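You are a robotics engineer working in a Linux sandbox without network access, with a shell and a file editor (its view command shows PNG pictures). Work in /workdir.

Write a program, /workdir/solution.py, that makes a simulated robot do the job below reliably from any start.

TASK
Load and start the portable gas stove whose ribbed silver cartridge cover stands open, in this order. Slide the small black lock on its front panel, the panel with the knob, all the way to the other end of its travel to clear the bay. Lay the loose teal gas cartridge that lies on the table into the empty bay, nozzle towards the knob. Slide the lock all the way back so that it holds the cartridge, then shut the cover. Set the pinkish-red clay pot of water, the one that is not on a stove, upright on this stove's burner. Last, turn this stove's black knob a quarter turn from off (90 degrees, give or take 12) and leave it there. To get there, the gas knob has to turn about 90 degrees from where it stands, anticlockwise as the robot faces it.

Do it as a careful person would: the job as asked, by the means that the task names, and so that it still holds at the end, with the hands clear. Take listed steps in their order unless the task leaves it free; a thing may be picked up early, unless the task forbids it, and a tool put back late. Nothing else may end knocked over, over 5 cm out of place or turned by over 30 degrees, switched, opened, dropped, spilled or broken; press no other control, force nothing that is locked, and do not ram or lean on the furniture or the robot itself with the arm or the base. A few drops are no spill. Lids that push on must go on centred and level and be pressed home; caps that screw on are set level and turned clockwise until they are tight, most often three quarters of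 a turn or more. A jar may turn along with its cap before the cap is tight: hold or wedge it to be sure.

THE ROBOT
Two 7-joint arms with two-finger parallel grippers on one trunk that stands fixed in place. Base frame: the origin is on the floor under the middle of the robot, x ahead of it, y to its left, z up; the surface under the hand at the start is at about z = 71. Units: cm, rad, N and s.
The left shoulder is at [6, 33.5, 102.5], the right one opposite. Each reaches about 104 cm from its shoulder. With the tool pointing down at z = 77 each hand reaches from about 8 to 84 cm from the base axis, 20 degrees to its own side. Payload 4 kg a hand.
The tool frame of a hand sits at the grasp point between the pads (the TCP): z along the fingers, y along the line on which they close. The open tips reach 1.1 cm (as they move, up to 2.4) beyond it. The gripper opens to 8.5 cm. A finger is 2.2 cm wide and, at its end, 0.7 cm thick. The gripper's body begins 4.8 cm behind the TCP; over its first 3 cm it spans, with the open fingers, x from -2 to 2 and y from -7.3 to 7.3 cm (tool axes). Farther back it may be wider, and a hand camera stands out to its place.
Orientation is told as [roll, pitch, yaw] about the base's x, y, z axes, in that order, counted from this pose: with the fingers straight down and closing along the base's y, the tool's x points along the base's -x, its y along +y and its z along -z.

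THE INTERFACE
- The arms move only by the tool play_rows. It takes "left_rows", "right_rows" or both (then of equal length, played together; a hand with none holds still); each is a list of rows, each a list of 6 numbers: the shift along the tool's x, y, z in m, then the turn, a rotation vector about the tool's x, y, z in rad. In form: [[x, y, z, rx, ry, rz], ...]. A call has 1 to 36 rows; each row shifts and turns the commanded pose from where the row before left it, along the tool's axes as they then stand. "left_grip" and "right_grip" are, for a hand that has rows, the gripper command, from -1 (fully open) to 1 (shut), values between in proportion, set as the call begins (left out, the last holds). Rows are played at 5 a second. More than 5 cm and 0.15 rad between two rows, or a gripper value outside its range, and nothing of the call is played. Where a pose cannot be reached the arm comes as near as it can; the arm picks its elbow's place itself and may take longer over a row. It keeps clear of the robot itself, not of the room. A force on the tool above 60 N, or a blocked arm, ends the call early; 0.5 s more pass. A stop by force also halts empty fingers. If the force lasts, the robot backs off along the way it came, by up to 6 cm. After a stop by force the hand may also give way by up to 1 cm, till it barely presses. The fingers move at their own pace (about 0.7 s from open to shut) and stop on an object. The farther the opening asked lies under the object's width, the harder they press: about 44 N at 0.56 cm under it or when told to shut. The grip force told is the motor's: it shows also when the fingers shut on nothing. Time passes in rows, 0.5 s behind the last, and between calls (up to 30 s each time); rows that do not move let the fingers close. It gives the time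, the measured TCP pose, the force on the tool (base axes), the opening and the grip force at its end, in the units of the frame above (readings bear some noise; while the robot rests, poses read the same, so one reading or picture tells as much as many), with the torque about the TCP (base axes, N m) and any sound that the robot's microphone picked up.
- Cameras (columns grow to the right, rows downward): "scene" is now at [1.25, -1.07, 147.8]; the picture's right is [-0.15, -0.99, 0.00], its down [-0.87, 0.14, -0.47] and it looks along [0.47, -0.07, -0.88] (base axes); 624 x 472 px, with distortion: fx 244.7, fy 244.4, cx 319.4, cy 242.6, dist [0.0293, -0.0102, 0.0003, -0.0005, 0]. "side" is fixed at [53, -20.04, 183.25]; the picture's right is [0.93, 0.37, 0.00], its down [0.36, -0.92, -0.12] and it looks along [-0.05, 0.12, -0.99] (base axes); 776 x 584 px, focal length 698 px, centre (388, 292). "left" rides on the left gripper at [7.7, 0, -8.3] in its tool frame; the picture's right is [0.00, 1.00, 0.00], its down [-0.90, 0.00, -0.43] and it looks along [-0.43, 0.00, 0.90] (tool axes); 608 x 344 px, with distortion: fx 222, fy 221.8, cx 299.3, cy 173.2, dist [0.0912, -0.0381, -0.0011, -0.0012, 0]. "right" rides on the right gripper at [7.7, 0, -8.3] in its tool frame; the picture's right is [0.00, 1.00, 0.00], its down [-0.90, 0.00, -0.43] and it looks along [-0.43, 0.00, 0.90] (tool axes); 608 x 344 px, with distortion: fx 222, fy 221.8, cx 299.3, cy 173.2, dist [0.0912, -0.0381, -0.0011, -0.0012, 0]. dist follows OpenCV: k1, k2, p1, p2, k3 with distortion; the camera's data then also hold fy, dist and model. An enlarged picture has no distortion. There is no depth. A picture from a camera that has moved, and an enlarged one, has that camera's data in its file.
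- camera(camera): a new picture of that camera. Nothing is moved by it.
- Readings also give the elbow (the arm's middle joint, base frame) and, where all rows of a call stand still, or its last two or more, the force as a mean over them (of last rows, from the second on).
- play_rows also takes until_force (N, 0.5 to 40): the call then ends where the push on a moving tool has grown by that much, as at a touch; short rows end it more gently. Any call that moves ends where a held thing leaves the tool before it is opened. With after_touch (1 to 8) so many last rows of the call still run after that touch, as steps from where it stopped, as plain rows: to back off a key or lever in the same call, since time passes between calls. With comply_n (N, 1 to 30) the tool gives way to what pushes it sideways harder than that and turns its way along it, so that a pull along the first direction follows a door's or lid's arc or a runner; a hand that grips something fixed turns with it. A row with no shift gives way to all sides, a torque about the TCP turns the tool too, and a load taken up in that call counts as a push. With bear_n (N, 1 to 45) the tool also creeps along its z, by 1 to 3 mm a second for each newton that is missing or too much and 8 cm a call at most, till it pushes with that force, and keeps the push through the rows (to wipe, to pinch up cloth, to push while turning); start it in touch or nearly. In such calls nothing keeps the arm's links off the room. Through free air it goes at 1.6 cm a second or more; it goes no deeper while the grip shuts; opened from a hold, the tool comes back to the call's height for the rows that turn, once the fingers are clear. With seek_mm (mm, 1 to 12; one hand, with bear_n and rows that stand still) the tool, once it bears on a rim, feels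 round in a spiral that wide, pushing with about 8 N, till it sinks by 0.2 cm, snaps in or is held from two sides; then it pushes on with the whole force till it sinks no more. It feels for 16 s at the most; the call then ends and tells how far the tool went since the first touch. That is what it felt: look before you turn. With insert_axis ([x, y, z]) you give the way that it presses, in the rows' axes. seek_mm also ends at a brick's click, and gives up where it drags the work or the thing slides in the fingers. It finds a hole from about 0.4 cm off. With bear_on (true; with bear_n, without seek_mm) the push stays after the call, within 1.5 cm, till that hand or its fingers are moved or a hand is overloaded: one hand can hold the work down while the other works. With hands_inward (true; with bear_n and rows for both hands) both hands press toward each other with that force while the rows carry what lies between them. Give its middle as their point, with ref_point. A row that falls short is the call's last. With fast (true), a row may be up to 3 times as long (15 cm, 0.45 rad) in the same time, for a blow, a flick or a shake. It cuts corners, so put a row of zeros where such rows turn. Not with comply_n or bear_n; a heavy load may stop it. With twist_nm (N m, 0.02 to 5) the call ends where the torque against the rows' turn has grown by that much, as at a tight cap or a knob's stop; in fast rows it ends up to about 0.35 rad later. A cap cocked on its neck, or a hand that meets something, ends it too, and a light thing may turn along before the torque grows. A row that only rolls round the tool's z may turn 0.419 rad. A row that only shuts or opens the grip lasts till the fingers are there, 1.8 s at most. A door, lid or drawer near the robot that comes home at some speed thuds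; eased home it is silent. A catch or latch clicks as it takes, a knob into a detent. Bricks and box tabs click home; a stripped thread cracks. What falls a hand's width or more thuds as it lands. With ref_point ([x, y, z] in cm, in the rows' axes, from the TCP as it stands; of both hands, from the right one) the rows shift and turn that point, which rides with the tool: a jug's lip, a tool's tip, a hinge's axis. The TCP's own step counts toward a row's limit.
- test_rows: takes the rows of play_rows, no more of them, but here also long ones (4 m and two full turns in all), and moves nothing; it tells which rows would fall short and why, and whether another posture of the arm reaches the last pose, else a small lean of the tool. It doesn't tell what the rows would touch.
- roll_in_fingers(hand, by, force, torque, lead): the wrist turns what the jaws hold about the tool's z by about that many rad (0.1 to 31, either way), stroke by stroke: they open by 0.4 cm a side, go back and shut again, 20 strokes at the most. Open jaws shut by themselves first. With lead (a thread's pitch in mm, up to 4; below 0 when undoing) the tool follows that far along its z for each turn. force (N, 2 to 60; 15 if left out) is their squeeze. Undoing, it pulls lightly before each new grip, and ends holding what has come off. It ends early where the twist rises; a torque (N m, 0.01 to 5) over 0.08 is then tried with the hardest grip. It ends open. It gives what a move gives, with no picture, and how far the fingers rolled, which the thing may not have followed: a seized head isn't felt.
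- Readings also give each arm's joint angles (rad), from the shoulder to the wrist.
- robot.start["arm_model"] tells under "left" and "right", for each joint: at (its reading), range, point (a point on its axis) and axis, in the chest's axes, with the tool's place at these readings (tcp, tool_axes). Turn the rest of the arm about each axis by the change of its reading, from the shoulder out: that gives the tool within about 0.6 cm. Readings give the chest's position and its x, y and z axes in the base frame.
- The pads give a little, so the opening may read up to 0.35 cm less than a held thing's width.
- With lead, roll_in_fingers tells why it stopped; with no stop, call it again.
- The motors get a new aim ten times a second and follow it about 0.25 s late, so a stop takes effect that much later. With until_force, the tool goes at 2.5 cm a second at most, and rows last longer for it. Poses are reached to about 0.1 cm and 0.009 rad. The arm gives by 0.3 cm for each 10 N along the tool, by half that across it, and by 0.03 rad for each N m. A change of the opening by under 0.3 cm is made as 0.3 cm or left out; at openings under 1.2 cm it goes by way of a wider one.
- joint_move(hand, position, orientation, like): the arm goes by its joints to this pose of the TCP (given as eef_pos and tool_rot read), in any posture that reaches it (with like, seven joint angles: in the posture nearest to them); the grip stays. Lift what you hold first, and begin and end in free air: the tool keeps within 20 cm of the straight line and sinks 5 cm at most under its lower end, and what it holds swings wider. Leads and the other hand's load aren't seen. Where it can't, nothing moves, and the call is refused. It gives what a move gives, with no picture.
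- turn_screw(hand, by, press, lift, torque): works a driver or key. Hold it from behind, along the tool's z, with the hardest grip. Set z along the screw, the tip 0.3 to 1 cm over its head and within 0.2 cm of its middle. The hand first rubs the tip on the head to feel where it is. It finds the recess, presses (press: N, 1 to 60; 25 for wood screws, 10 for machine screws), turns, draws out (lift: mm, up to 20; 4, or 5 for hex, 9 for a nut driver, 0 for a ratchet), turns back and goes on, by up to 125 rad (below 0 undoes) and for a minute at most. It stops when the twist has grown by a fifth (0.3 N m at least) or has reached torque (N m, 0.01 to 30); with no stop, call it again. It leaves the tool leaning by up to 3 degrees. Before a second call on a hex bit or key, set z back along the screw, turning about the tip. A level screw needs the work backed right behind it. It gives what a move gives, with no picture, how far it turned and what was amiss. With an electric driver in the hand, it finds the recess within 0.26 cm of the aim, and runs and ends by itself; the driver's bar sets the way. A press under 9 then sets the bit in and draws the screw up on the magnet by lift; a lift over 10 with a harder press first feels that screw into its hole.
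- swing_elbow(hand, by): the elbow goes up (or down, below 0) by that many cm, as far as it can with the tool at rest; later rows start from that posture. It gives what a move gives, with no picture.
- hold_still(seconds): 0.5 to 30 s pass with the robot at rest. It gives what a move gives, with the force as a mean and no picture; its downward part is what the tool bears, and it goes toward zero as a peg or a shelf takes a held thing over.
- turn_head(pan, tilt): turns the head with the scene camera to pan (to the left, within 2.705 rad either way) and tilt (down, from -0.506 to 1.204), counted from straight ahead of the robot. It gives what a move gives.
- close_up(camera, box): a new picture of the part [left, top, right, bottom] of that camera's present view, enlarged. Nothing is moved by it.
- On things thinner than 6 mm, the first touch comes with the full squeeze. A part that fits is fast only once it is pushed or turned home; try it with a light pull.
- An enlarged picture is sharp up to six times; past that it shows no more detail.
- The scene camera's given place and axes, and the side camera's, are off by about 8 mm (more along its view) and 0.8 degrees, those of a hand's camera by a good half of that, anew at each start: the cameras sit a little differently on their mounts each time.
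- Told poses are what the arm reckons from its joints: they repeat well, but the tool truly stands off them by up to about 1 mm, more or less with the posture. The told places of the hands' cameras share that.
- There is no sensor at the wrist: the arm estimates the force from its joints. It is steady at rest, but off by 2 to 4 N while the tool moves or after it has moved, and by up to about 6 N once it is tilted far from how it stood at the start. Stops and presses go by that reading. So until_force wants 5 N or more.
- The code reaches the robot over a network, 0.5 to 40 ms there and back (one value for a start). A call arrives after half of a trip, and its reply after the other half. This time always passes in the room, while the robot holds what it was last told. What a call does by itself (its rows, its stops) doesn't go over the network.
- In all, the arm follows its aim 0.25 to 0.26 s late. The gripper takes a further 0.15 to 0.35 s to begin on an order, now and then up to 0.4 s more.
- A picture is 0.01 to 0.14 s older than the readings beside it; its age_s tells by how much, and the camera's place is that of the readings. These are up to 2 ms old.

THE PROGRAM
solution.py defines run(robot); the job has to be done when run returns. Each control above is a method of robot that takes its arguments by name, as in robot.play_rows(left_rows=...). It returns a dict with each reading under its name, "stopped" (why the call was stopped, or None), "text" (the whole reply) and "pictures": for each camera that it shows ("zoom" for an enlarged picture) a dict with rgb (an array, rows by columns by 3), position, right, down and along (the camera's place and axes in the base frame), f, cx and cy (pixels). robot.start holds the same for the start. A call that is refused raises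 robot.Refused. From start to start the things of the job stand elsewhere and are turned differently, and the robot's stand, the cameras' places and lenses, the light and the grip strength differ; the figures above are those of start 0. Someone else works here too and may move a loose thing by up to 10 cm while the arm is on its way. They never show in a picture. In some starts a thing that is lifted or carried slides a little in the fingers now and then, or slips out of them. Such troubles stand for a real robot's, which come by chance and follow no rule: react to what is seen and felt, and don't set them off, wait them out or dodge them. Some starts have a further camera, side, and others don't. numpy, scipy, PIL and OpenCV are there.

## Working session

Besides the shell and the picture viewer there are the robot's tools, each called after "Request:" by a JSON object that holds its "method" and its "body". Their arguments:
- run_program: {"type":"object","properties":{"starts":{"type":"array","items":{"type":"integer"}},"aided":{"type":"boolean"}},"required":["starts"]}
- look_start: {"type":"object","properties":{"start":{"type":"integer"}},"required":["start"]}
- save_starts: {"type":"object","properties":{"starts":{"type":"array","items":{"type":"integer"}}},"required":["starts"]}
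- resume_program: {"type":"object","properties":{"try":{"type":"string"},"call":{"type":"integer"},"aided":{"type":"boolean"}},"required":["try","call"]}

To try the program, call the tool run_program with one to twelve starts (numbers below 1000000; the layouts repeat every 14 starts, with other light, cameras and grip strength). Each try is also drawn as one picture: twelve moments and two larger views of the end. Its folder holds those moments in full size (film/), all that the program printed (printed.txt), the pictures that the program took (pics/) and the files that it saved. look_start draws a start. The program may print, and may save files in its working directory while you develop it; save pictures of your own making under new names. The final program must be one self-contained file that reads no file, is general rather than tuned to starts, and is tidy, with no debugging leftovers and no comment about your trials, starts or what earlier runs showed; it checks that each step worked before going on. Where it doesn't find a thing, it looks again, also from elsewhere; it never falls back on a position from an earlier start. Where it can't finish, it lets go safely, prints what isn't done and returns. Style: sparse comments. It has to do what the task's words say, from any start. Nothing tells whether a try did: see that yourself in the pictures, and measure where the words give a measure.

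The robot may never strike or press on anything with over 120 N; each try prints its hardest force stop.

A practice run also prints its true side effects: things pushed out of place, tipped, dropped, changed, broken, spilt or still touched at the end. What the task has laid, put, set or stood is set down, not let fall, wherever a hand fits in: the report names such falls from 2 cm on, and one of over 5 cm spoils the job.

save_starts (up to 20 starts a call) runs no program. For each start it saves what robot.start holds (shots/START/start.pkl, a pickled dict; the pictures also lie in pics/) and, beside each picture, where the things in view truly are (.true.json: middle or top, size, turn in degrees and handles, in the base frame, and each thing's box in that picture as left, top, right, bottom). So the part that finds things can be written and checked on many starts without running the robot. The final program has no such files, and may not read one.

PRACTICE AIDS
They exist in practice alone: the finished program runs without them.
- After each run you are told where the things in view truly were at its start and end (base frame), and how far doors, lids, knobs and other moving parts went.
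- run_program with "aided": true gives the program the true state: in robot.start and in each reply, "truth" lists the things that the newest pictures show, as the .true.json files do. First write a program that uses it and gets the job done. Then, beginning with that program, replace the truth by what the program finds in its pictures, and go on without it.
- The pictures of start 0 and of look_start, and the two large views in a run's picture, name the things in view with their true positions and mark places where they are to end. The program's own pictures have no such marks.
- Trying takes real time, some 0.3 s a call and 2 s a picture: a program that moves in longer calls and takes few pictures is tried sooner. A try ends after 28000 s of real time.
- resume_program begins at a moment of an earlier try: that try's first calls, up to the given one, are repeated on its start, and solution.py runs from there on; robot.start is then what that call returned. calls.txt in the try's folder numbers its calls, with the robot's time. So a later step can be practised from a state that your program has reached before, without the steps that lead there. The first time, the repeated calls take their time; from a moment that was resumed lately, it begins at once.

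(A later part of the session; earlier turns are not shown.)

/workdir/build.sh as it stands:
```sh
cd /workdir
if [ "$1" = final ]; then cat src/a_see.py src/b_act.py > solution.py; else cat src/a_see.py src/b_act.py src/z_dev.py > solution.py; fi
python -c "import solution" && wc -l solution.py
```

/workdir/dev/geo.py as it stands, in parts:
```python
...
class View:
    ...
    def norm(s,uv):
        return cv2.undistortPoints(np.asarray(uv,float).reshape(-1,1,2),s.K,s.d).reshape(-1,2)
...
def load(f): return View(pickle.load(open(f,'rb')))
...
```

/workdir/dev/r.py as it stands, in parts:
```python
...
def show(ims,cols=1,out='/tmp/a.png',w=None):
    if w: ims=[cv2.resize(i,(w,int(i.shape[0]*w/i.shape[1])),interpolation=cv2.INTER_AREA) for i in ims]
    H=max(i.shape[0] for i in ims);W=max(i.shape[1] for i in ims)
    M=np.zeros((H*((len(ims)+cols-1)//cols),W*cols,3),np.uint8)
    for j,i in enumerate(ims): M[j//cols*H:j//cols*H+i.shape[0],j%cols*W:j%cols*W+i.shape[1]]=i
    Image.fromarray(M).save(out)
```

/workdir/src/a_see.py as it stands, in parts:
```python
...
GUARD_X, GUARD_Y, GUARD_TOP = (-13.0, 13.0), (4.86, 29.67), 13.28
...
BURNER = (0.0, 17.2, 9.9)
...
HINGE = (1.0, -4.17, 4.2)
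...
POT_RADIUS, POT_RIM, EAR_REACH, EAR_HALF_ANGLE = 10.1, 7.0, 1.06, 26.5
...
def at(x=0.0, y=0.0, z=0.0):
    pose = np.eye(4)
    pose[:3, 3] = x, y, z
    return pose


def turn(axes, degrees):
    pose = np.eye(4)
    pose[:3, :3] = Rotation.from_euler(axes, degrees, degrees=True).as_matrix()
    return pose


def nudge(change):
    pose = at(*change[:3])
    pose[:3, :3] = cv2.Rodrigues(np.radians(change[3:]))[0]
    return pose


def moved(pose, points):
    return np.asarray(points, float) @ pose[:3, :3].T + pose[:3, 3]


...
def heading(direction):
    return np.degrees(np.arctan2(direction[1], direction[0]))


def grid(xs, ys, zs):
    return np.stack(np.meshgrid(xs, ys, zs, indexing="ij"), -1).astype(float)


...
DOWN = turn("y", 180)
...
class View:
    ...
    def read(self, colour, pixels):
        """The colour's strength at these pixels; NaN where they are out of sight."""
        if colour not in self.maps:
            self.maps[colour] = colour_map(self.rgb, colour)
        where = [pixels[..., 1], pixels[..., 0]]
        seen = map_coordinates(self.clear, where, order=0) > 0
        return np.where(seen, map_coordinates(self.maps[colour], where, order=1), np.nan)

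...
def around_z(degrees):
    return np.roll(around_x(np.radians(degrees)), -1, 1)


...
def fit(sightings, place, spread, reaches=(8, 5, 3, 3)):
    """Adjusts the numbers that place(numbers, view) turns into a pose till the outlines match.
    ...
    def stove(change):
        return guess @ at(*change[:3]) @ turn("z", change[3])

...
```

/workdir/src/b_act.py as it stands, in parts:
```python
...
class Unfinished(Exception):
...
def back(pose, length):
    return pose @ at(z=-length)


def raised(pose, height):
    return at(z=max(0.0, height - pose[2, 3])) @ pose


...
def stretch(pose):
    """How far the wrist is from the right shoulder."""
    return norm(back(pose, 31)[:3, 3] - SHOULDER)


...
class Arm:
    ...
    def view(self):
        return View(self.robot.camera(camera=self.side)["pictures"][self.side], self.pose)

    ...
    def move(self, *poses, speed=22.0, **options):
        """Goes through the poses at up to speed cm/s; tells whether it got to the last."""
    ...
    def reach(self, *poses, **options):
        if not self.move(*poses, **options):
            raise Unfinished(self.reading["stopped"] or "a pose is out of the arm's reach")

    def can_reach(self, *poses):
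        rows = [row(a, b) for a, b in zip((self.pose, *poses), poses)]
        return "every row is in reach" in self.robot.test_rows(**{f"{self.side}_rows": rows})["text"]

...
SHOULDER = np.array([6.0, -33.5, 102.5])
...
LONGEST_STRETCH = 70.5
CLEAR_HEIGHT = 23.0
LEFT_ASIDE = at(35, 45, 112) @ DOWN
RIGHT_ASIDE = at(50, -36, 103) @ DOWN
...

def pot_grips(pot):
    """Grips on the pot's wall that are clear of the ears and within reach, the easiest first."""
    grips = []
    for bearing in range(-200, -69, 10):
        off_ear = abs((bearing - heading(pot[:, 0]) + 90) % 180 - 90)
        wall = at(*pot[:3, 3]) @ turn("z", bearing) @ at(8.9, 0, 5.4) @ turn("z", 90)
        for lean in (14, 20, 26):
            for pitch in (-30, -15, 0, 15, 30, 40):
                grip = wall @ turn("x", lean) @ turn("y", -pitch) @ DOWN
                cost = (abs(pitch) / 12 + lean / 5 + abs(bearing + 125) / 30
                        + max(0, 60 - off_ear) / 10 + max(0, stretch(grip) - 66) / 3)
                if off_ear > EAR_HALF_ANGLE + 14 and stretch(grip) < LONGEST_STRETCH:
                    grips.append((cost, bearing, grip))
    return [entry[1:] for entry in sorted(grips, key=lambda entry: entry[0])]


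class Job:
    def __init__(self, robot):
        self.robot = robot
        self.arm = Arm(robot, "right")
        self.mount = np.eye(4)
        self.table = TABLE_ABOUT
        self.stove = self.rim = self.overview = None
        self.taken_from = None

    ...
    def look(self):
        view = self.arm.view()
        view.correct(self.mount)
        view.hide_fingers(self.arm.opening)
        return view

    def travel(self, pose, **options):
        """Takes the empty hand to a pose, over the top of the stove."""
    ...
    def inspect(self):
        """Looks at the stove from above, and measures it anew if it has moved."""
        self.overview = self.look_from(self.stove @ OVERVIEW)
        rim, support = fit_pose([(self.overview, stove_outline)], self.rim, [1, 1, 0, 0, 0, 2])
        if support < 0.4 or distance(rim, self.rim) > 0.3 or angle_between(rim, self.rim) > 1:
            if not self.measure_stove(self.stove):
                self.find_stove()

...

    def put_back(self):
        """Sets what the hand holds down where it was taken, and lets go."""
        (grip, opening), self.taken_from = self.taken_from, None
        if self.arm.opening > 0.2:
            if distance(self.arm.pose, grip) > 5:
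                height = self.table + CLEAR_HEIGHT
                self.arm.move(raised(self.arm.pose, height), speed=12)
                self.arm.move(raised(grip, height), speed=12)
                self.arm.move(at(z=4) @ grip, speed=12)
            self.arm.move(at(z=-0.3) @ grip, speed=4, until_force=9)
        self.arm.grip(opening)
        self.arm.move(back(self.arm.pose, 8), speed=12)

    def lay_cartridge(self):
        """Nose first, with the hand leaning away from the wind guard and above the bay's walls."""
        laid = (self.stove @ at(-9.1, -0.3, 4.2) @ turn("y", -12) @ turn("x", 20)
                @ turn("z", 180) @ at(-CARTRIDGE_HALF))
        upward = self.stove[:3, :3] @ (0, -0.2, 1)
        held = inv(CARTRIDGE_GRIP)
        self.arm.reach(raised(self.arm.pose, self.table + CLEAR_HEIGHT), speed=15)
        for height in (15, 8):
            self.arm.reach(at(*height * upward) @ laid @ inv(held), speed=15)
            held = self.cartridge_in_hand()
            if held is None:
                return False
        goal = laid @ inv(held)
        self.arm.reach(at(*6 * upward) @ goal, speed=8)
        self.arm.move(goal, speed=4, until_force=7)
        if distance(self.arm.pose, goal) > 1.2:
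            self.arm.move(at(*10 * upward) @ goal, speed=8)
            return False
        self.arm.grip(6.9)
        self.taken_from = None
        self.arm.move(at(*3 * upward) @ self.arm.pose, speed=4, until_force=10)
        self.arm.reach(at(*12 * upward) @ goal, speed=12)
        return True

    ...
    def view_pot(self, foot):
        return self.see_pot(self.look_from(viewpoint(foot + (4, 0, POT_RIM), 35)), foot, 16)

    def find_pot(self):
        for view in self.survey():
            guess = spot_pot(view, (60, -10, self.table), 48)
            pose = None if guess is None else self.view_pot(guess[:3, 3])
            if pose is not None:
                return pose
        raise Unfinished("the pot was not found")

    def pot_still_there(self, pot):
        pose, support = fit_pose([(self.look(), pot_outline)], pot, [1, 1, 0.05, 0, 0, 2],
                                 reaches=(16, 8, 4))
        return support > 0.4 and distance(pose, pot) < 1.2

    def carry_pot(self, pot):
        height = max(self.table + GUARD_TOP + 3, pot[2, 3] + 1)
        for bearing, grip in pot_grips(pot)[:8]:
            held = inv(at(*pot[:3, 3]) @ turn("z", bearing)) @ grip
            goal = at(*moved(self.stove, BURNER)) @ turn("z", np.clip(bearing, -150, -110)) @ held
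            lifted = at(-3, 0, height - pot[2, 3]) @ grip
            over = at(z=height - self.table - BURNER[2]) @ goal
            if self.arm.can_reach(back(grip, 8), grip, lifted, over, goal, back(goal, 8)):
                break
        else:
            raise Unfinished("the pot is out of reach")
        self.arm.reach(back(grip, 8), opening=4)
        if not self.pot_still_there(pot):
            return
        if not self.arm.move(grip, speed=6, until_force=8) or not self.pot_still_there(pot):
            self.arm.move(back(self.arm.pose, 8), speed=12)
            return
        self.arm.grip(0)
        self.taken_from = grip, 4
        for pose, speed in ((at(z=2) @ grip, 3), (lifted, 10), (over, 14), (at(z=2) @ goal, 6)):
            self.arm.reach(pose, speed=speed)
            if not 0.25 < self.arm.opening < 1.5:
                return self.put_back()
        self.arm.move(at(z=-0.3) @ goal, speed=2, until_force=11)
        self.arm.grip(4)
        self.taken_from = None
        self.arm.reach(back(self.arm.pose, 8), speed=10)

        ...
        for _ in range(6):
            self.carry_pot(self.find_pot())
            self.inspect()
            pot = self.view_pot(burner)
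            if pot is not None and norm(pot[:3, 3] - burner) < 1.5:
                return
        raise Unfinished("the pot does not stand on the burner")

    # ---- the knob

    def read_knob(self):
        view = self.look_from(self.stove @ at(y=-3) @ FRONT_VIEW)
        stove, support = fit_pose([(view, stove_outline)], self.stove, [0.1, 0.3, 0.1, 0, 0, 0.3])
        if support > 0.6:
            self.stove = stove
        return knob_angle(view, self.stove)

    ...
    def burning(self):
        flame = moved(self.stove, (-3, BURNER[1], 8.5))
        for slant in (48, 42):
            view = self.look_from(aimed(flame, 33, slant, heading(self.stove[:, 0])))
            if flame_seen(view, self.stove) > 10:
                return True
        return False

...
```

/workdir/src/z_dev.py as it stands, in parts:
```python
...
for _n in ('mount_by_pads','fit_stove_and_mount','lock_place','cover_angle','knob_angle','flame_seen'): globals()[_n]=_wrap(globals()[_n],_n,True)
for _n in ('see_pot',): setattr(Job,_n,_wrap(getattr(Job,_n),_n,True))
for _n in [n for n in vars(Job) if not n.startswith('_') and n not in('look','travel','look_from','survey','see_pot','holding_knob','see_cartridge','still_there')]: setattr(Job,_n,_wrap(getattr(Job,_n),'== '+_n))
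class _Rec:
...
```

View /tmp/a.png

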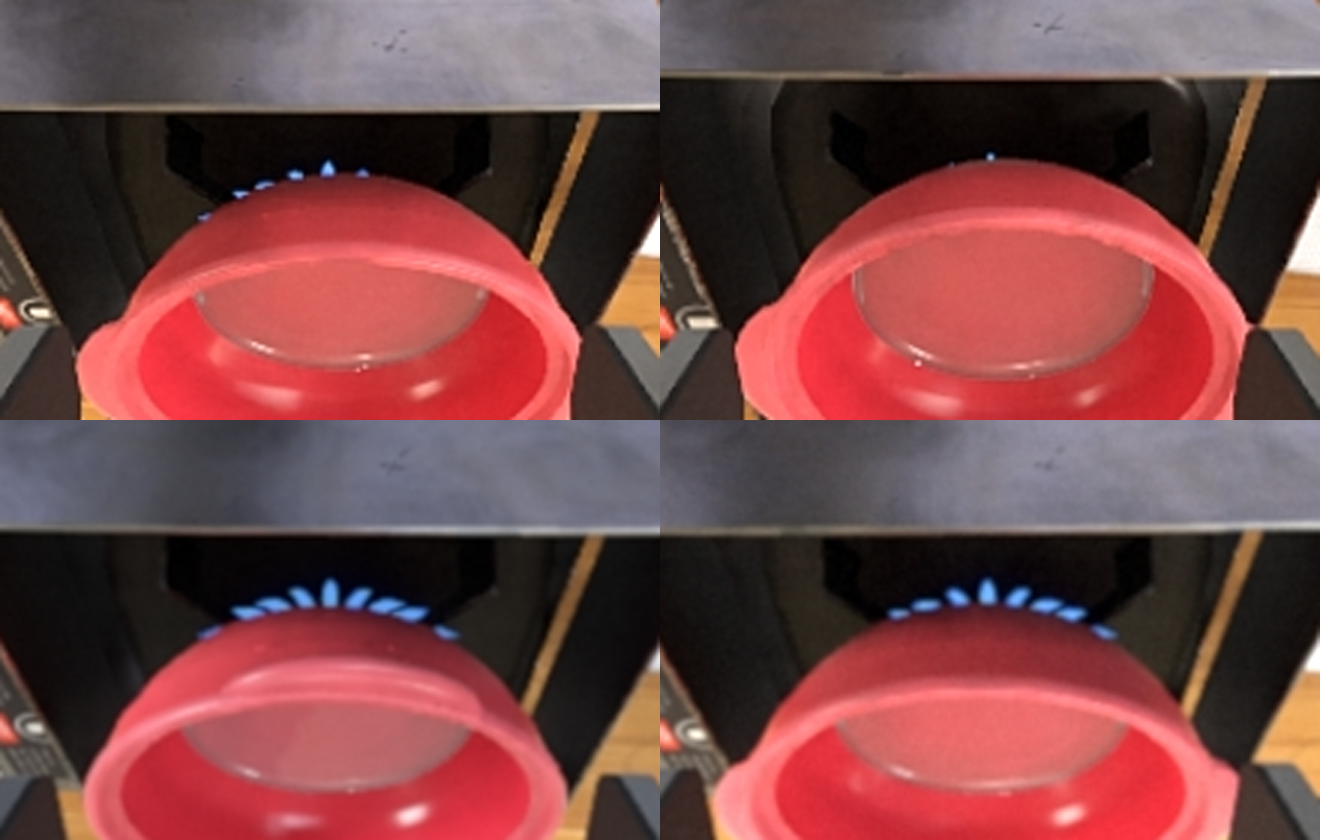

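```bash
cd /workdir; ls shots shots/4 shots/4/pics; python - <<'E'
import json,glob
for s in range(14):
    f=sorted(glob.glob(f'shots/{s}/pics/*scene*.true.json') or glob.glob(f'shots/{s}/*scene*.true.json'))
    if not f: continue
    t=json.load(open(f[0])); t=t if isinstance(t,list) else t.get('things',t)
    print(s,[(o['name'],o.get('centre') or o.get('top'),o.get('yaw')) for o in t if o['name'] in('clay pot','wind guard')])
    if s==4:
        for o in t: print('   ',{k:v for k,v in o.items() if k not in('box','handles')})
E
cat > /tmp/v.py <<'E'
exec(open('/workdir/dev/r.py').read())
ims=[]
for s in (4,5,7,9):
    d=pickle.load(open(f'/workdir/shots/{s}/start.pkl','rb')); ims.append(d['pictures']['scene']['rgb'])
show(ims,2)
E
python /tmp/v.py
```

```text
shots:
0
1
10
11
12
13
2
3
4
5
6
7
8
9

shots/4:
pics
start.pkl

shots/4/pics:
000_left.json
000_left.png
000_left.true.json
000_right.json
000_right.png
000_right.true.json
000_scene.json
000_scene.png
000_scene.true.json
000_side.json
000_side.png
000_side.true.json
0 [('clay pot', [81.6, -16.5, 74.5], -175.0), ('wind guard', [48.7, 21.2, 80.9], -86.0)]
1 [('clay pot', [84.1, -15.3, 74.5], 48.0), ('wind guard', [43.7, 26.2, 80.9], -86.0)]
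2 [('clay pot', [82.1, -16.6, 74.5], -143.0), ('wind guard', [43.7, 21.2, 80.9], -86.0)]
3 [('clay pot', [80.1, -14.2, 74.5], -83.0), ('wind guard', [43.7, 26.2, 80.9], -86.0)]
4 [('clay pot', [90.9, -0.3, 74.5], -78.0), ('wind guard', [48.7, 21.2, 80.9], -86.0)]
    {'name': 'cartridge lock', 'centre': [43.9, 6.1, 78.2], 'moves': 'slides', 'axis': [0.08, -1.0, 0.0], 'now': 4.2, 'shut_open': [0.0, 4.2]}
    {'name': 'gas cartridge', 'centre': [52.8, -17.0, 74.2], 'size': [6.4, 6.4, 20.3], 'yaw': -90.0, 'tilt': 90, 'foot_top_z': [71.0, 77.4]}
    {'name': 'first stove cartridge bay', 'top': [51.1, 4.2, 72.9], 'size': [7.2, 21.2], 'yaw': -86.0}
    {'name': 'cartridge cover', 'centre': [51.8, -4.2, 77.3], 'moves': 'turns', 'axis': [1.0, 0.08, 0.0], 'pivot': [50.4, -0.1, 75.2], 'now': 100.0, 'shut_open': [0.0, 100.0]}
    {'name': 'clay pot', 'centre': [90.9, -0.3, 74.5], 'size': [22.3, 19.2, 7.1], 'yaw': -78.0, 'tilt': 0, 'foot_top_z': [71.0, 78.1]}
    {'name': 'first stove burner', 'top': [48.7, 21.2, 80.9], 'size': [14.0, 14.0], 'yaw': -86.0}
    {'name': 'gas knob', 'centre': [36.0, 2.9, 76.1], 'moves': 'turns', 'axis': [-1.0, -0.08, 0.0], 'pivot': [37.1, 3.0, 76.1], 'now': 0.0, 'shut_open': [0.0, 100.0]}
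    {'name': 'wind guard', 'centre': [48.7, 21.2, 80.9], 'size': [25.0, 26.6, 6.9], 'yaw': -86.0, 'tilt': 0, 'foot_top_z': [77.5, 84.4]}
    {'name': 'gas stove', 'centre': [49.0, 16.4, 76.0], 'size': [33.2, 25.7, 9.9], 'yaw': -86.0, 'tilt': 0, 'foot_top_z': [71.0, 80.9]}
    {'name': 'folded hand towel', 'centre': [46.1, 43.1, 72.2], 'corners': [[55.1, 38.2, 72.2], [55.9, 47.9, 72.1], [36.7, 48.3, 71.3], [36.8, 38.3, 71.3]], 'top_z': 74.5, 'own_corners': [[36.7, 48.3, 71.3], [36.6, 47.5, 71.9], [35.7, 46.6, 72.4], [37.3, 48.3, 73.0]], 'lies_open': 0.27}
5 [('clay pot', [89.8, -7.0, 74.5], -174.0), ('wind guard', [48.7, 16.2, 80.9], -86.0)]
6 [('clay pot', [88.4, -17.5, 74.5], -151.0), ('wind guard', [48.7, 26.2, 80.9], -86.0)]
7 [('clay pot', [91.0, -22.9, 74.5], -132.0), ('wind guard', [48.7, 21.2, 80.9], -86.0)]
8 [('clay pot', [78.1, -24.0, 74.5], 178.0), ('wind guard', [43.7, 16.2, 80.9], -86.0)]
9 [('clay pot', [92.1, -8.9, 74.5], -1.0), ('wind guard', [48.7, 21.2, 80.9], -86.0)]
10 [('clay pot', [89.2, -23.4, 74.5], 44.0), ('wind guard', [53.7, 21.2, 80.9], -86.0)]
11 [('clay pot', [90.4, -13.7, 74.5], -80.0), ('wind guard', [48.7, 21.2, 80.9], -86.0)]
12 [('clay pot', [84.0, -25.3, 74.5], -117.0), ('wind guard', [48.7, 21.2, 80.9], -86.0)]
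13 [('clay pot', [84.8, -17.1, 74.5], 8.0), ('wind guard', [53.7, 21.2, 80.9], -85.0)]
```

View /tmp/a.png

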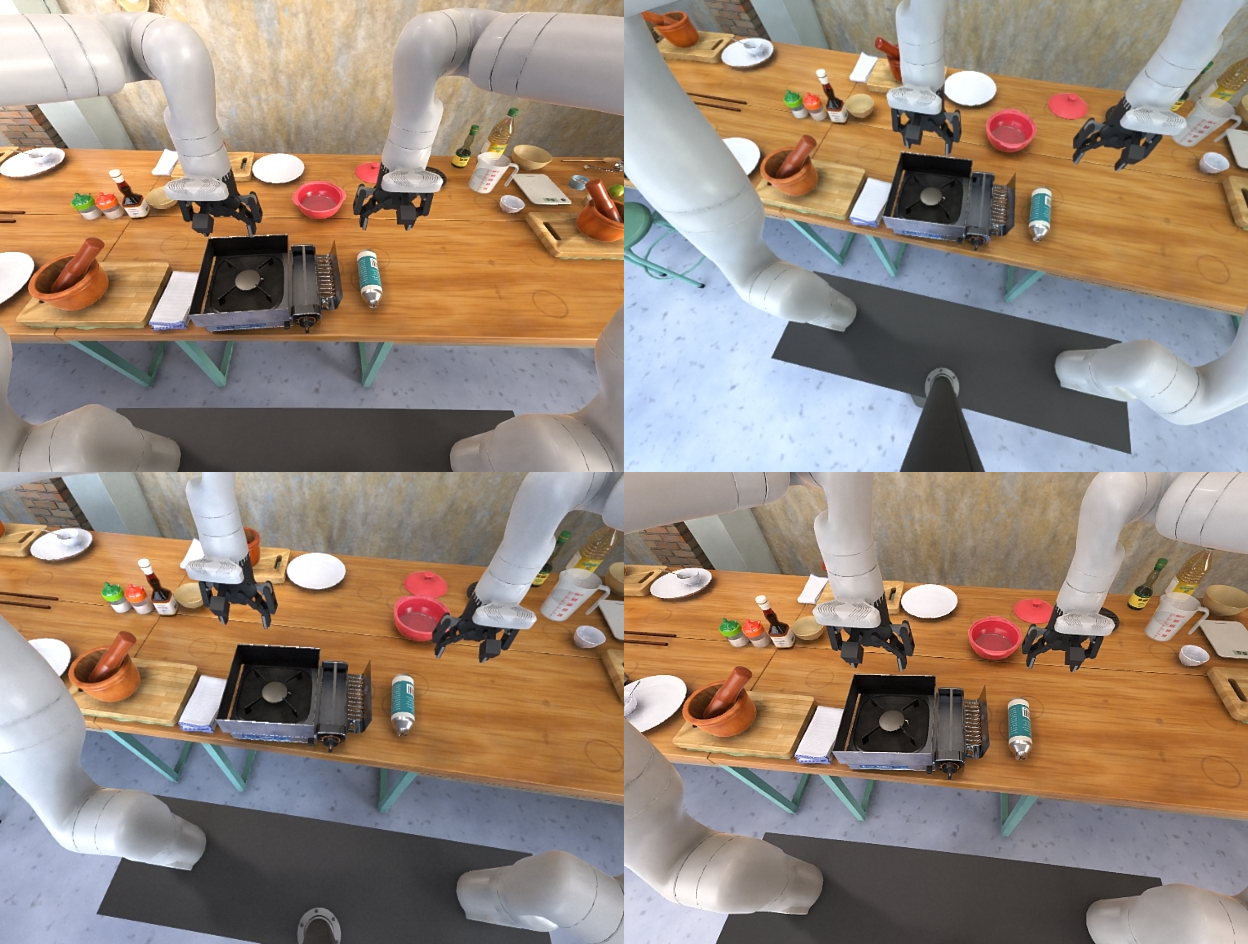

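```bash
cd /workdir; python - <<'E'
s=open('src/b_act.py').read()
a=s.index('def pot_grips(pot):'); b=s.index('class Job:')
s=s[:a]+'''def pot_grips(pot, bearings, depth, pitches):
    """Grips on the pot's wall that are clear of the ears and within reach, the easiest first."""
    grips = []
    for bearing in bearings:
        off_ear = abs((bearing - heading(pot[:, 0]) + 90) % 180 - 90)
        wall = (at(*pot[:3, 3]) @ turn("z", bearing) @ at(9.4 - 0.3 * depth, 0, POT_RIM - depth)
                @ turn("z", 90) @ turn("x", 23))
        for pitch in pitches:
            grip = wall @ turn("y", -pitch) @ DOWN
            cost = (abs(pitch) / 10 + abs(bearing + 130) / 30
                    + max(0, 60 - off_ear) / 10 + max(0, stretch(grip) - 66) / 2)
            if off_ear > EAR_HALF_ANGLE + 14 and stretch(grip) < LONGEST_STRETCH:
                grips.append((cost, bearing, grip))
    return [entry[1:] for entry in sorted(grips, key=lambda entry: entry[0])]


def outreach(points):
    return norm(points[..., :2] - SHOULDER[:2], axis=-1)


'''+s[b:]
a=s.index('    def carry_pot(self, pot):'); b=s.index('    # ---- the knob')
s=s[:a]+'''    def pot_in_hand(self, held):
        """How the pot has shifted in the fingers since it was held so, in the tool frame, or None."""
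        if not 0.25 < self.arm.opening < 1.5:
            return None
        change, support = fit([(self.look(), pot_outline)], lambda x, view: view.tool @ nudge(x) @ held,
                              [0.5, 0.15, 0.7, 6, 4, 2], reaches=(24, 12, 6, 3))
        return nudge(change) if support > 0.4 else None

    def clearance(self, points):
        """How far these points lie from the stove, seen from above."""
        local = moved(inv(self.stove), points)[..., :2]
        return norm(local - local.clip((GUARD_X[0], HINGE[1]), (GUARD_X[1], GUARD_Y[1])), axis=-1)

    def free_bearings(self, pot):
        """The sides of the pot where the hand has room; on the burner that is the guard's corner."""
        if pot[2, 3] > self.table + 5:
            return heading(self.stove[:, 0]) + np.arange(-145, -124, 5)
        bearings = np.arange(-220, -59, 10)
        return bearings[self.clearance(pot[:3, 3] + 16 * around_z(bearings)) > 6]

    def take_pot(self, pot, grip):
        self.travel(back(grip, 9), opening=POT_OPENING)
        if not self.pot_still_there(pot):
            return False
        if not self.arm.move(grip, speed=6, until_force=9) or not self.pot_still_there(pot):
            self.arm.move(back(grip, 9), speed=12)
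            return False
        self.arm.grip(0)
        self.taken_from = grip, POT_OPENING
        return True

    def tow_pot(self, pot):
        """The shoulder cannot lift the pot at full stretch; this slides it nearer over the table."""
        ticks = np.arange(-36, 37)
        shifts = grid(ticks, ticks, [0]).reshape(-1, 3)
        ways = pot[:3, 3] + np.linspace(0, 1, 12)[:, None, None] * shifts
        room = self.clearance(ways)
        good = (outreach(ways[-1]) < LIFTING_RANGE - 4) & (room[-1] > 17) & (room >= room[0].clip(0, 15)).all(0)
        shift = at(*min(shifts[good], key=norm, default=(0, -10, 0)))
        for _, grip in pot_grips(pot, self.free_bearings(pot), 1.5, range(-30, 46, 15))[:8]:
            if self.arm.can_reach(back(grip, 9), grip, shift @ grip):
                break
        else:
            raise Unfinished("the pot is out of reach")
        if self.take_pot(pot, grip):
            self.arm.move(shift @ grip, speed=7)
            self.let_go()

    def carry_pot(self, pot):
        burner = moved(self.stove, BURNER)
        height = self.table + GUARD_TOP + 3.5
        for bearing, grip in pot_grips(pot, self.free_bearings(pot), 3.0, range(-30, 31, 15))[:8]:
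            corner = heading(self.stove[:, 0]) + np.clip(bearing, -140, -130)
            goal = at(*burner) @ turn("z", corner - bearing + heading(pot[:, 0]))
            route = [(at(z=2) @ pot, 3), (raised(pot, height), 9), (raised(goal, height), 13),
                     (at(z=3) @ goal, 6)]
            held = inv(grip) @ pot
            if self.arm.can_reach(back(grip, 9), grip, *[pose @ inv(held) for pose, _ in route],
                                  goal @ inv(held)):
                break
        else:
            raise Unfinished("the pot is out of reach")
        if not self.take_pot(pot, grip):
            return
        slid = np.eye(4)
        for index, (pose, speed) in enumerate(route):
            self.arm.reach(pose @ inv(slid @ held), speed=speed)
            seen = self.pot_in_hand(held)
            slid = slid if seen is None else seen
            if index < 2 and (seen is None or norm(slid[:3, 3]) > 0.9):
                self.taken_from = pot @ inv(slid @ held), POT_OPENING
                return self.put_back()
        self.arm.move(at(z=-0.4) @ goal @ inv(slid @ held), speed=2, until_force=11)
        self.let_go()

    def set_pot(self):
        pot = None
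        for _ in range(8):
            pot = self.find_pot() if pot is None else pot
            if outreach(pot[:3, 3]) > LIFTING_RANGE:
                self.tow_pot(pot)
                pot = None
                continue
            self.carry_pot(pot)
            self.inspect()
            burner = moved(self.stove, BURNER)
            pot = self.view_pot(burner)
            if pot is not None and norm(pot[:3, 3] - burner) < 1.5:
                return
        raise Unfinished("the pot does not stand on the burner")

'''+s[b:]
a=s.index('    def put_back(self):'); b=s.index('    def lay_cartridge(self):')
s=s[:a]+'''    def let_go(self):
        (_, opening), self.taken_from = self.taken_from, None
        self.arm.grip(opening)
        self.arm.move(back(self.arm.pose, 9), speed=10)

    def put_back(self):
        """Sets what the hand holds down where it was taken."""
        grip = self.taken_from[0]
        if self.arm.opening > 0.2:
            if norm((self.arm.pose - grip)[:2, 3]) > 4:
                height = self.table + CLEAR_HEIGHT
                self.arm.move(raised(self.arm.pose, height), speed=12)
                self.arm.move(raised(grip, height), speed=12)
            if self.arm.pose[2, 3] > grip[2, 3] + 5:
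                self.arm.move(at(z=3) @ grip, speed=12)
            self.arm.move(at(z=-0.4) @ grip, speed=4, until_force=11)
        self.let_go()

'''+s[b:]
s=s.replace("CLEAR_HEIGHT = 23.0\n","LIFTING_RANGE = 78.0\nCLEAR_HEIGHT = 23.0\nPOT_OPENING = 3.8\n")
s=s.replace("for slant in (48, 42):","for slant in (54, 50):")
open('src/b_act.py','w').write(s)
d=open('src/z_dev.py').read()
d=d.replace("for _n in ('see_pot',)","for _n in ('see_pot','pot_in_hand')").replace("'see_pot','holding_knob'","'see_pot','pot_in_hand','clearance','free_bearings','holding_knob'")
open('src/z_dev.py','w').write(d)
E
sh build.sh
```

```text
1067 solution.py
```

Request:
{"method": "run_program", "body": {"starts": [4,5,6,9], "aided": true}}

```text
start 4: the program ran to its end; ended at 230 s after 158 calls; force stops 0; side effects: none; picture: runs/019_start4/film.png
truly, at the start (base frame, cm): cartridge lock middle [43.9, 6.1, 78.2], slid to 4.2 (shut 0.0, open 4.2); gas cartridge middle [52.8, -17.0, 74.2], turned -90.0 degrees; first stove cartridge bay top [51.1, 4.2, 72.9], turned -86.0 degrees; cartridge cover middle [51.8, -4.2, 77.3], turned to 100.0 degrees (shut 0.0, open 100.0); clay pot middle [90.9, -0.3, 74.5], turned -78.0 degrees; first stove burner top [48.7, 21.2, 80.9], turned -86.0 degrees; gas knob middle [36.0, 2.9, 76.1], turned to 0.0 degrees (shut 0.0, open 100.0); wind guard middle [48.7, 21.2, 80.9], turned -86.0 degrees; gas stove middle [49.0, 16.4, 76.0], turned -86.0 degrees; folded hand towel middle [46.1, 43.1, 72.2], its own corners [[36.7, 48.3, 71.3], [36.6, 47.5, 71.9], [35.7, 46.6, 72.4], [37.3, 48.3, 73.0]], 27% lying open
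truly, at the end (base frame, cm): cartridge lock middle [43.9, 6.1, 78.2], slid to 4.2 (shut 0.0, open 4.2); gas cartridge middle [51.0, 4.0, 76.1], turned -84.0 degrees; first stove cartridge bay top [51.1, 4.2, 72.9], turned -86.0 degrees; cartridge cover middle [51.2, 2.7, 78.9], turned to -0.0 degrees (shut 0.0, open 100.0); clay pot middle [48.7, 21.3, 84.4], turned -66.0 degrees; first stove burner top [48.7, 21.2, 80.9], turned -86.0 degrees; gas knob middle [36.0, 2.9, 76.1], turned to 88.7 degrees (shut 0.0, open 100.0); wooden pestle middle [48.1, 67.2, 85.1], turned -100.0 degrees; folded hand towel middle [46.1, 43.1, 72.2], its own corners [[36.7, 48.3, 71.3], [36.6, 47.5, 71.9], [35.7, 46.6, 72.4], [37.3, 48.3, 73.0]], 27% lying open; wind guard middle [48.7, 21.2, 80.9], turned -86.0 degrees; wooden mortar middle [46.7, 70.4, 79.4], turned -50.0 degrees
truly, parts that move: cartridge lock slides from 0 (shut) to 42 (open) mm: 42 at the start, -0 to 42 on the way, 42 at the end; cartridge cover turns from 0 (shut) to 100 (open) degrees: 100 at the start, -0 to 100 on the way, -0 at the end; gas knob turns from 0 (shut) to 100 (open) degrees: 0 at the start, 0 to 88.7 on the way, 88.7 at the end
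Done.

start 5: the program ran to its end; ended at 224 s after 158 calls; force stops 0; side effects: none; picture: runs/019_start5/film.png
truly, at the start (base frame, cm): cartridge lock middle [43.9, 1.1, 78.2], slid to 4.2 (shut 0.0, open 4.2); gas cartridge middle [52.8, -22.0, 74.2], turned -90.0 degrees; first stove cartridge bay top [51.1, -0.8, 72.9], turned -86.0 degrees; cartridge cover middle [51.8, -9.2, 77.3], turned to 100.0 degrees (shut 0.0, open 100.0); clay pot middle [89.8, -7.0, 74.5], turned -174.0 degrees; first stove burner top [48.7, 16.2, 80.9], turned -86.0 degrees; gas knob middle [36.0, -2.1, 76.1], turned to 0.0 degrees (shut 0.0, open 100.0); wind guard middle [48.7, 16.2, 80.9], turned -86.0 degrees; gas stove middle [49.0, 11.4, 76.0], turned -86.0 degrees; folded hand towel middle [46.1, 38.1, 72.2], its own corners [[36.7, 43.3, 71.3], [36.6, 42.5, 71.9], [35.7, 41.6, 72.4], [37.3, 43.3, 73.0]], 27% lying open
truly, at the end (base frame, cm): cartridge lock middle [43.9, 1.1, 78.2], slid to 4.2 (shut 0.0, open 4.2); gas cartridge middle [50.9, -0.9, 76.2], turned -83.0 degrees; first stove cartridge bay top [51.1, -0.8, 72.9], turned -86.0 degrees; cartridge cover middle [51.2, -2.3, 78.9], turned to -0.0 degrees (shut 0.0, open 100.0); clay pot middle [48.8, 16.6, 84.4], turned 172.0 degrees; first stove burner top [48.7, 16.2, 80.9], turned -86.0 degrees; gas knob middle [36.0, -2.1, 76.1], turned to 86.7 degrees (shut 0.0, open 100.0); wooden pestle middle [48.1, 62.2, 85.1], turned -100.0 degrees; wooden mortar middle [46.7, 65.4, 79.4], turned -50.0 degrees; folded hand towel middle [46.1, 38.1, 72.2], its own corners [[36.7, 43.3, 71.3], [36.6, 42.5, 71.9], [35.7, 41.6, 72.4], [37.3, 43.3, 73.0]], 27% lying open; chopping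 board middle [48.1, 62.5, 72.9], turned -90.0 degrees; wind guard middle [48.7, 16.2, 80.9], turned -86.0 degrees
truly, parts that move: cartridge lock slides from 0 (shut) to 42 (open) mm: 42 at the start, -0 to 42 on the way, 42 at the end; cartridge cover turns from 0 (shut) to 100 (open) degrees: 100 at the start, -0 to 100 on the way, -0 at the end; gas knob turns from 0 (shut) to 100 (open) degrees: 0 at the start, 0 to 86.7 on the way, 86.7 at the end
Done.

start 6: the program ran to its end; ended at 250 s after 180 calls; force stops 0; side effects: none; picture: runs/019_start6/film.png
truly, at the start (base frame, cm): cartridge lock middle [43.9, 11.1, 78.2], slid to 4.2 (shut 0.0, open 4.2); gas cartridge middle [52.8, -12.0, 74.2], turned -90.0 degrees; first stove cartridge bay top [51.1, 9.2, 72.9], turned -86.0 degrees; cartridge cover middle [51.8, 0.8, 77.3], turned to 100.0 degrees (shut 0.0, open 100.0); clay pot middle [88.4, -17.5, 74.5], turned -151.0 degrees; first stove burner top [48.7, 26.2, 80.9], turned -86.0 degrees; gas knob middle [36.0, 7.9, 76.1], turned to 0.0 degrees (shut 0.0, open 100.0); wind guard middle [48.7, 26.2, 80.9], turned -86.0 degrees; gas stove middle [49.0, 21.4, 76.0], turned -86.0 degrees
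truly, at the end (base frame, cm): cartridge lock middle [43.9, 11.1, 78.2], slid to 4.2 (shut 0.0, open 4.2); gas cartridge middle [51.1, 9.2, 76.2], turned -84.0 degrees; first stove cartridge bay top [51.1, 9.2, 72.9], turned -86.0 degrees; cartridge cover middle [51.2, 7.7, 78.9], turned to -0.0 degrees (shut 0.0, open 100.0); clay pot middle [48.9, 26.0, 84.4], turned -168.0 degrees; first stove burner top [48.7, 26.2, 80.9], turned -86.0 degrees; gas knob middle [36.0, 7.9, 76.1], turned to 0.0 degrees (shut 0.0, open 100.0); wind guard middle [48.7, 26.2, 80.9], turned -86.0 degrees; wooden pestle middle [48.1, 72.2, 85.1], turned -100.0 degrees; folded hand towel middle [46.1, 48.1, 72.2], its own corners [[36.7, 53.3, 71.3], [36.6, 52.5, 71.9], [35.7, 51.6, 72.4], [37.3, 53.3, 73.0]], 27% lying open; gas stove middle [49.0, 21.4, 76.0], turned -86.0 degrees
truly, parts that move: cartridge lock slides from 0 (shut) to 42 (open) mm: 42 at the start, -0 to 42 on the way, 42 at the end; cartridge cover turns from 0 (shut) to 100 (open) degrees: 100 at the start, -0 to 100 on the way, -0 at the end; gas knob turns from 0 (shut) to 100 (open) degrees: 0 at the start, 0 to 0 on the way, 0 at the end
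Stopped: the stove was not found. Not done: set the pot on the burner, turn the knob.

start 9: the program ran to its end; ended at 222 s after 154 calls; force stops 0; side effects: none; picture: runs/019_start9/film.png
truly, at the start (base frame, cm): cartridge lock middle [43.9, 6.1, 78.2], slid to 4.2 (shut 0.0, open 4.2); gas cartridge middle [52.8, -17.0, 74.2], turned -90.0 degrees; first stove cartridge bay top [51.1, 4.2, 72.9], turned -86.0 degrees; cartridge cover middle [51.8, -4.2, 77.3], turned to 100.0 degrees (shut 0.0, open 100.0); clay pot middle [92.1, -8.9, 74.5], turned -1.0 degrees; first stove burner top [48.7, 21.2, 80.9], turned -86.0 degrees; gas knob middle [36.0, 2.9, 76.1], turned to 0.0 degrees (shut 0.0, open 100.0); wind guard middle [48.7, 21.2, 80.9], turned -86.0 degrees; gas stove middle [49.0, 16.4, 76.0], turned -86.0 degrees; folded hand towel middle [46.1, 43.1, 72.2], its own corners [[36.7, 48.3, 71.3], [36.6, 47.5, 71.9], [35.7, 46.6, 72.4], [37.3, 48.3, 73.0]], 27% lying open
truly, at the end (base frame, cm): cartridge lock middle [43.9, 6.0, 78.2], slid to 4.2 (shut 0.0, open 4.2); gas cartridge middle [50.8, 4.5, 76.2], turned -85.0 degrees; first stove cartridge bay top [51.2, 4.2, 72.9], turned -85.0 degrees; cartridge cover middle [51.2, 2.7, 78.9], turned to -0.0 degrees (shut 0.0, open 100.0); clay pot middle [49.0, 21.6, 84.4], turned -9.0 degrees; first stove burner top [48.7, 21.2, 80.9], turned -85.0 degrees; gas knob middle [36.0, 2.9, 76.1], turned to 86.1 degrees (shut 0.0, open 100.0); wooden pestle middle [48.1, 67.2, 85.1], turned -100.0 degrees; folded hand towel middle [46.1, 43.1, 72.2], its own corners [[36.7, 48.3, 71.3], [36.6, 47.5, 71.9], [35.7, 46.6, 72.4], [37.3, 48.3, 73.0]], 27% lying open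; wind guard middle [48.7, 21.2, 80.9], turned -85.0 degrees; wooden mortar middle [46.7, 70.4, 79.4], turned -50.0 degrees
truly, parts that move: cartridge lock slides from 0 (shut) to 42 (open) mm: 42 at the start, -0 to 42 on the way, 42 at the end; cartridge cover turns from 0 (shut) to 100 (open) degrees: 100 at the start, -0 to 100 on the way, -0 at the end; gas knob turns from 0 (shut) to 100 (open) degrees: 0 at the start, 0 to 86.1 on the way, 86.1 at the end
Done.
```

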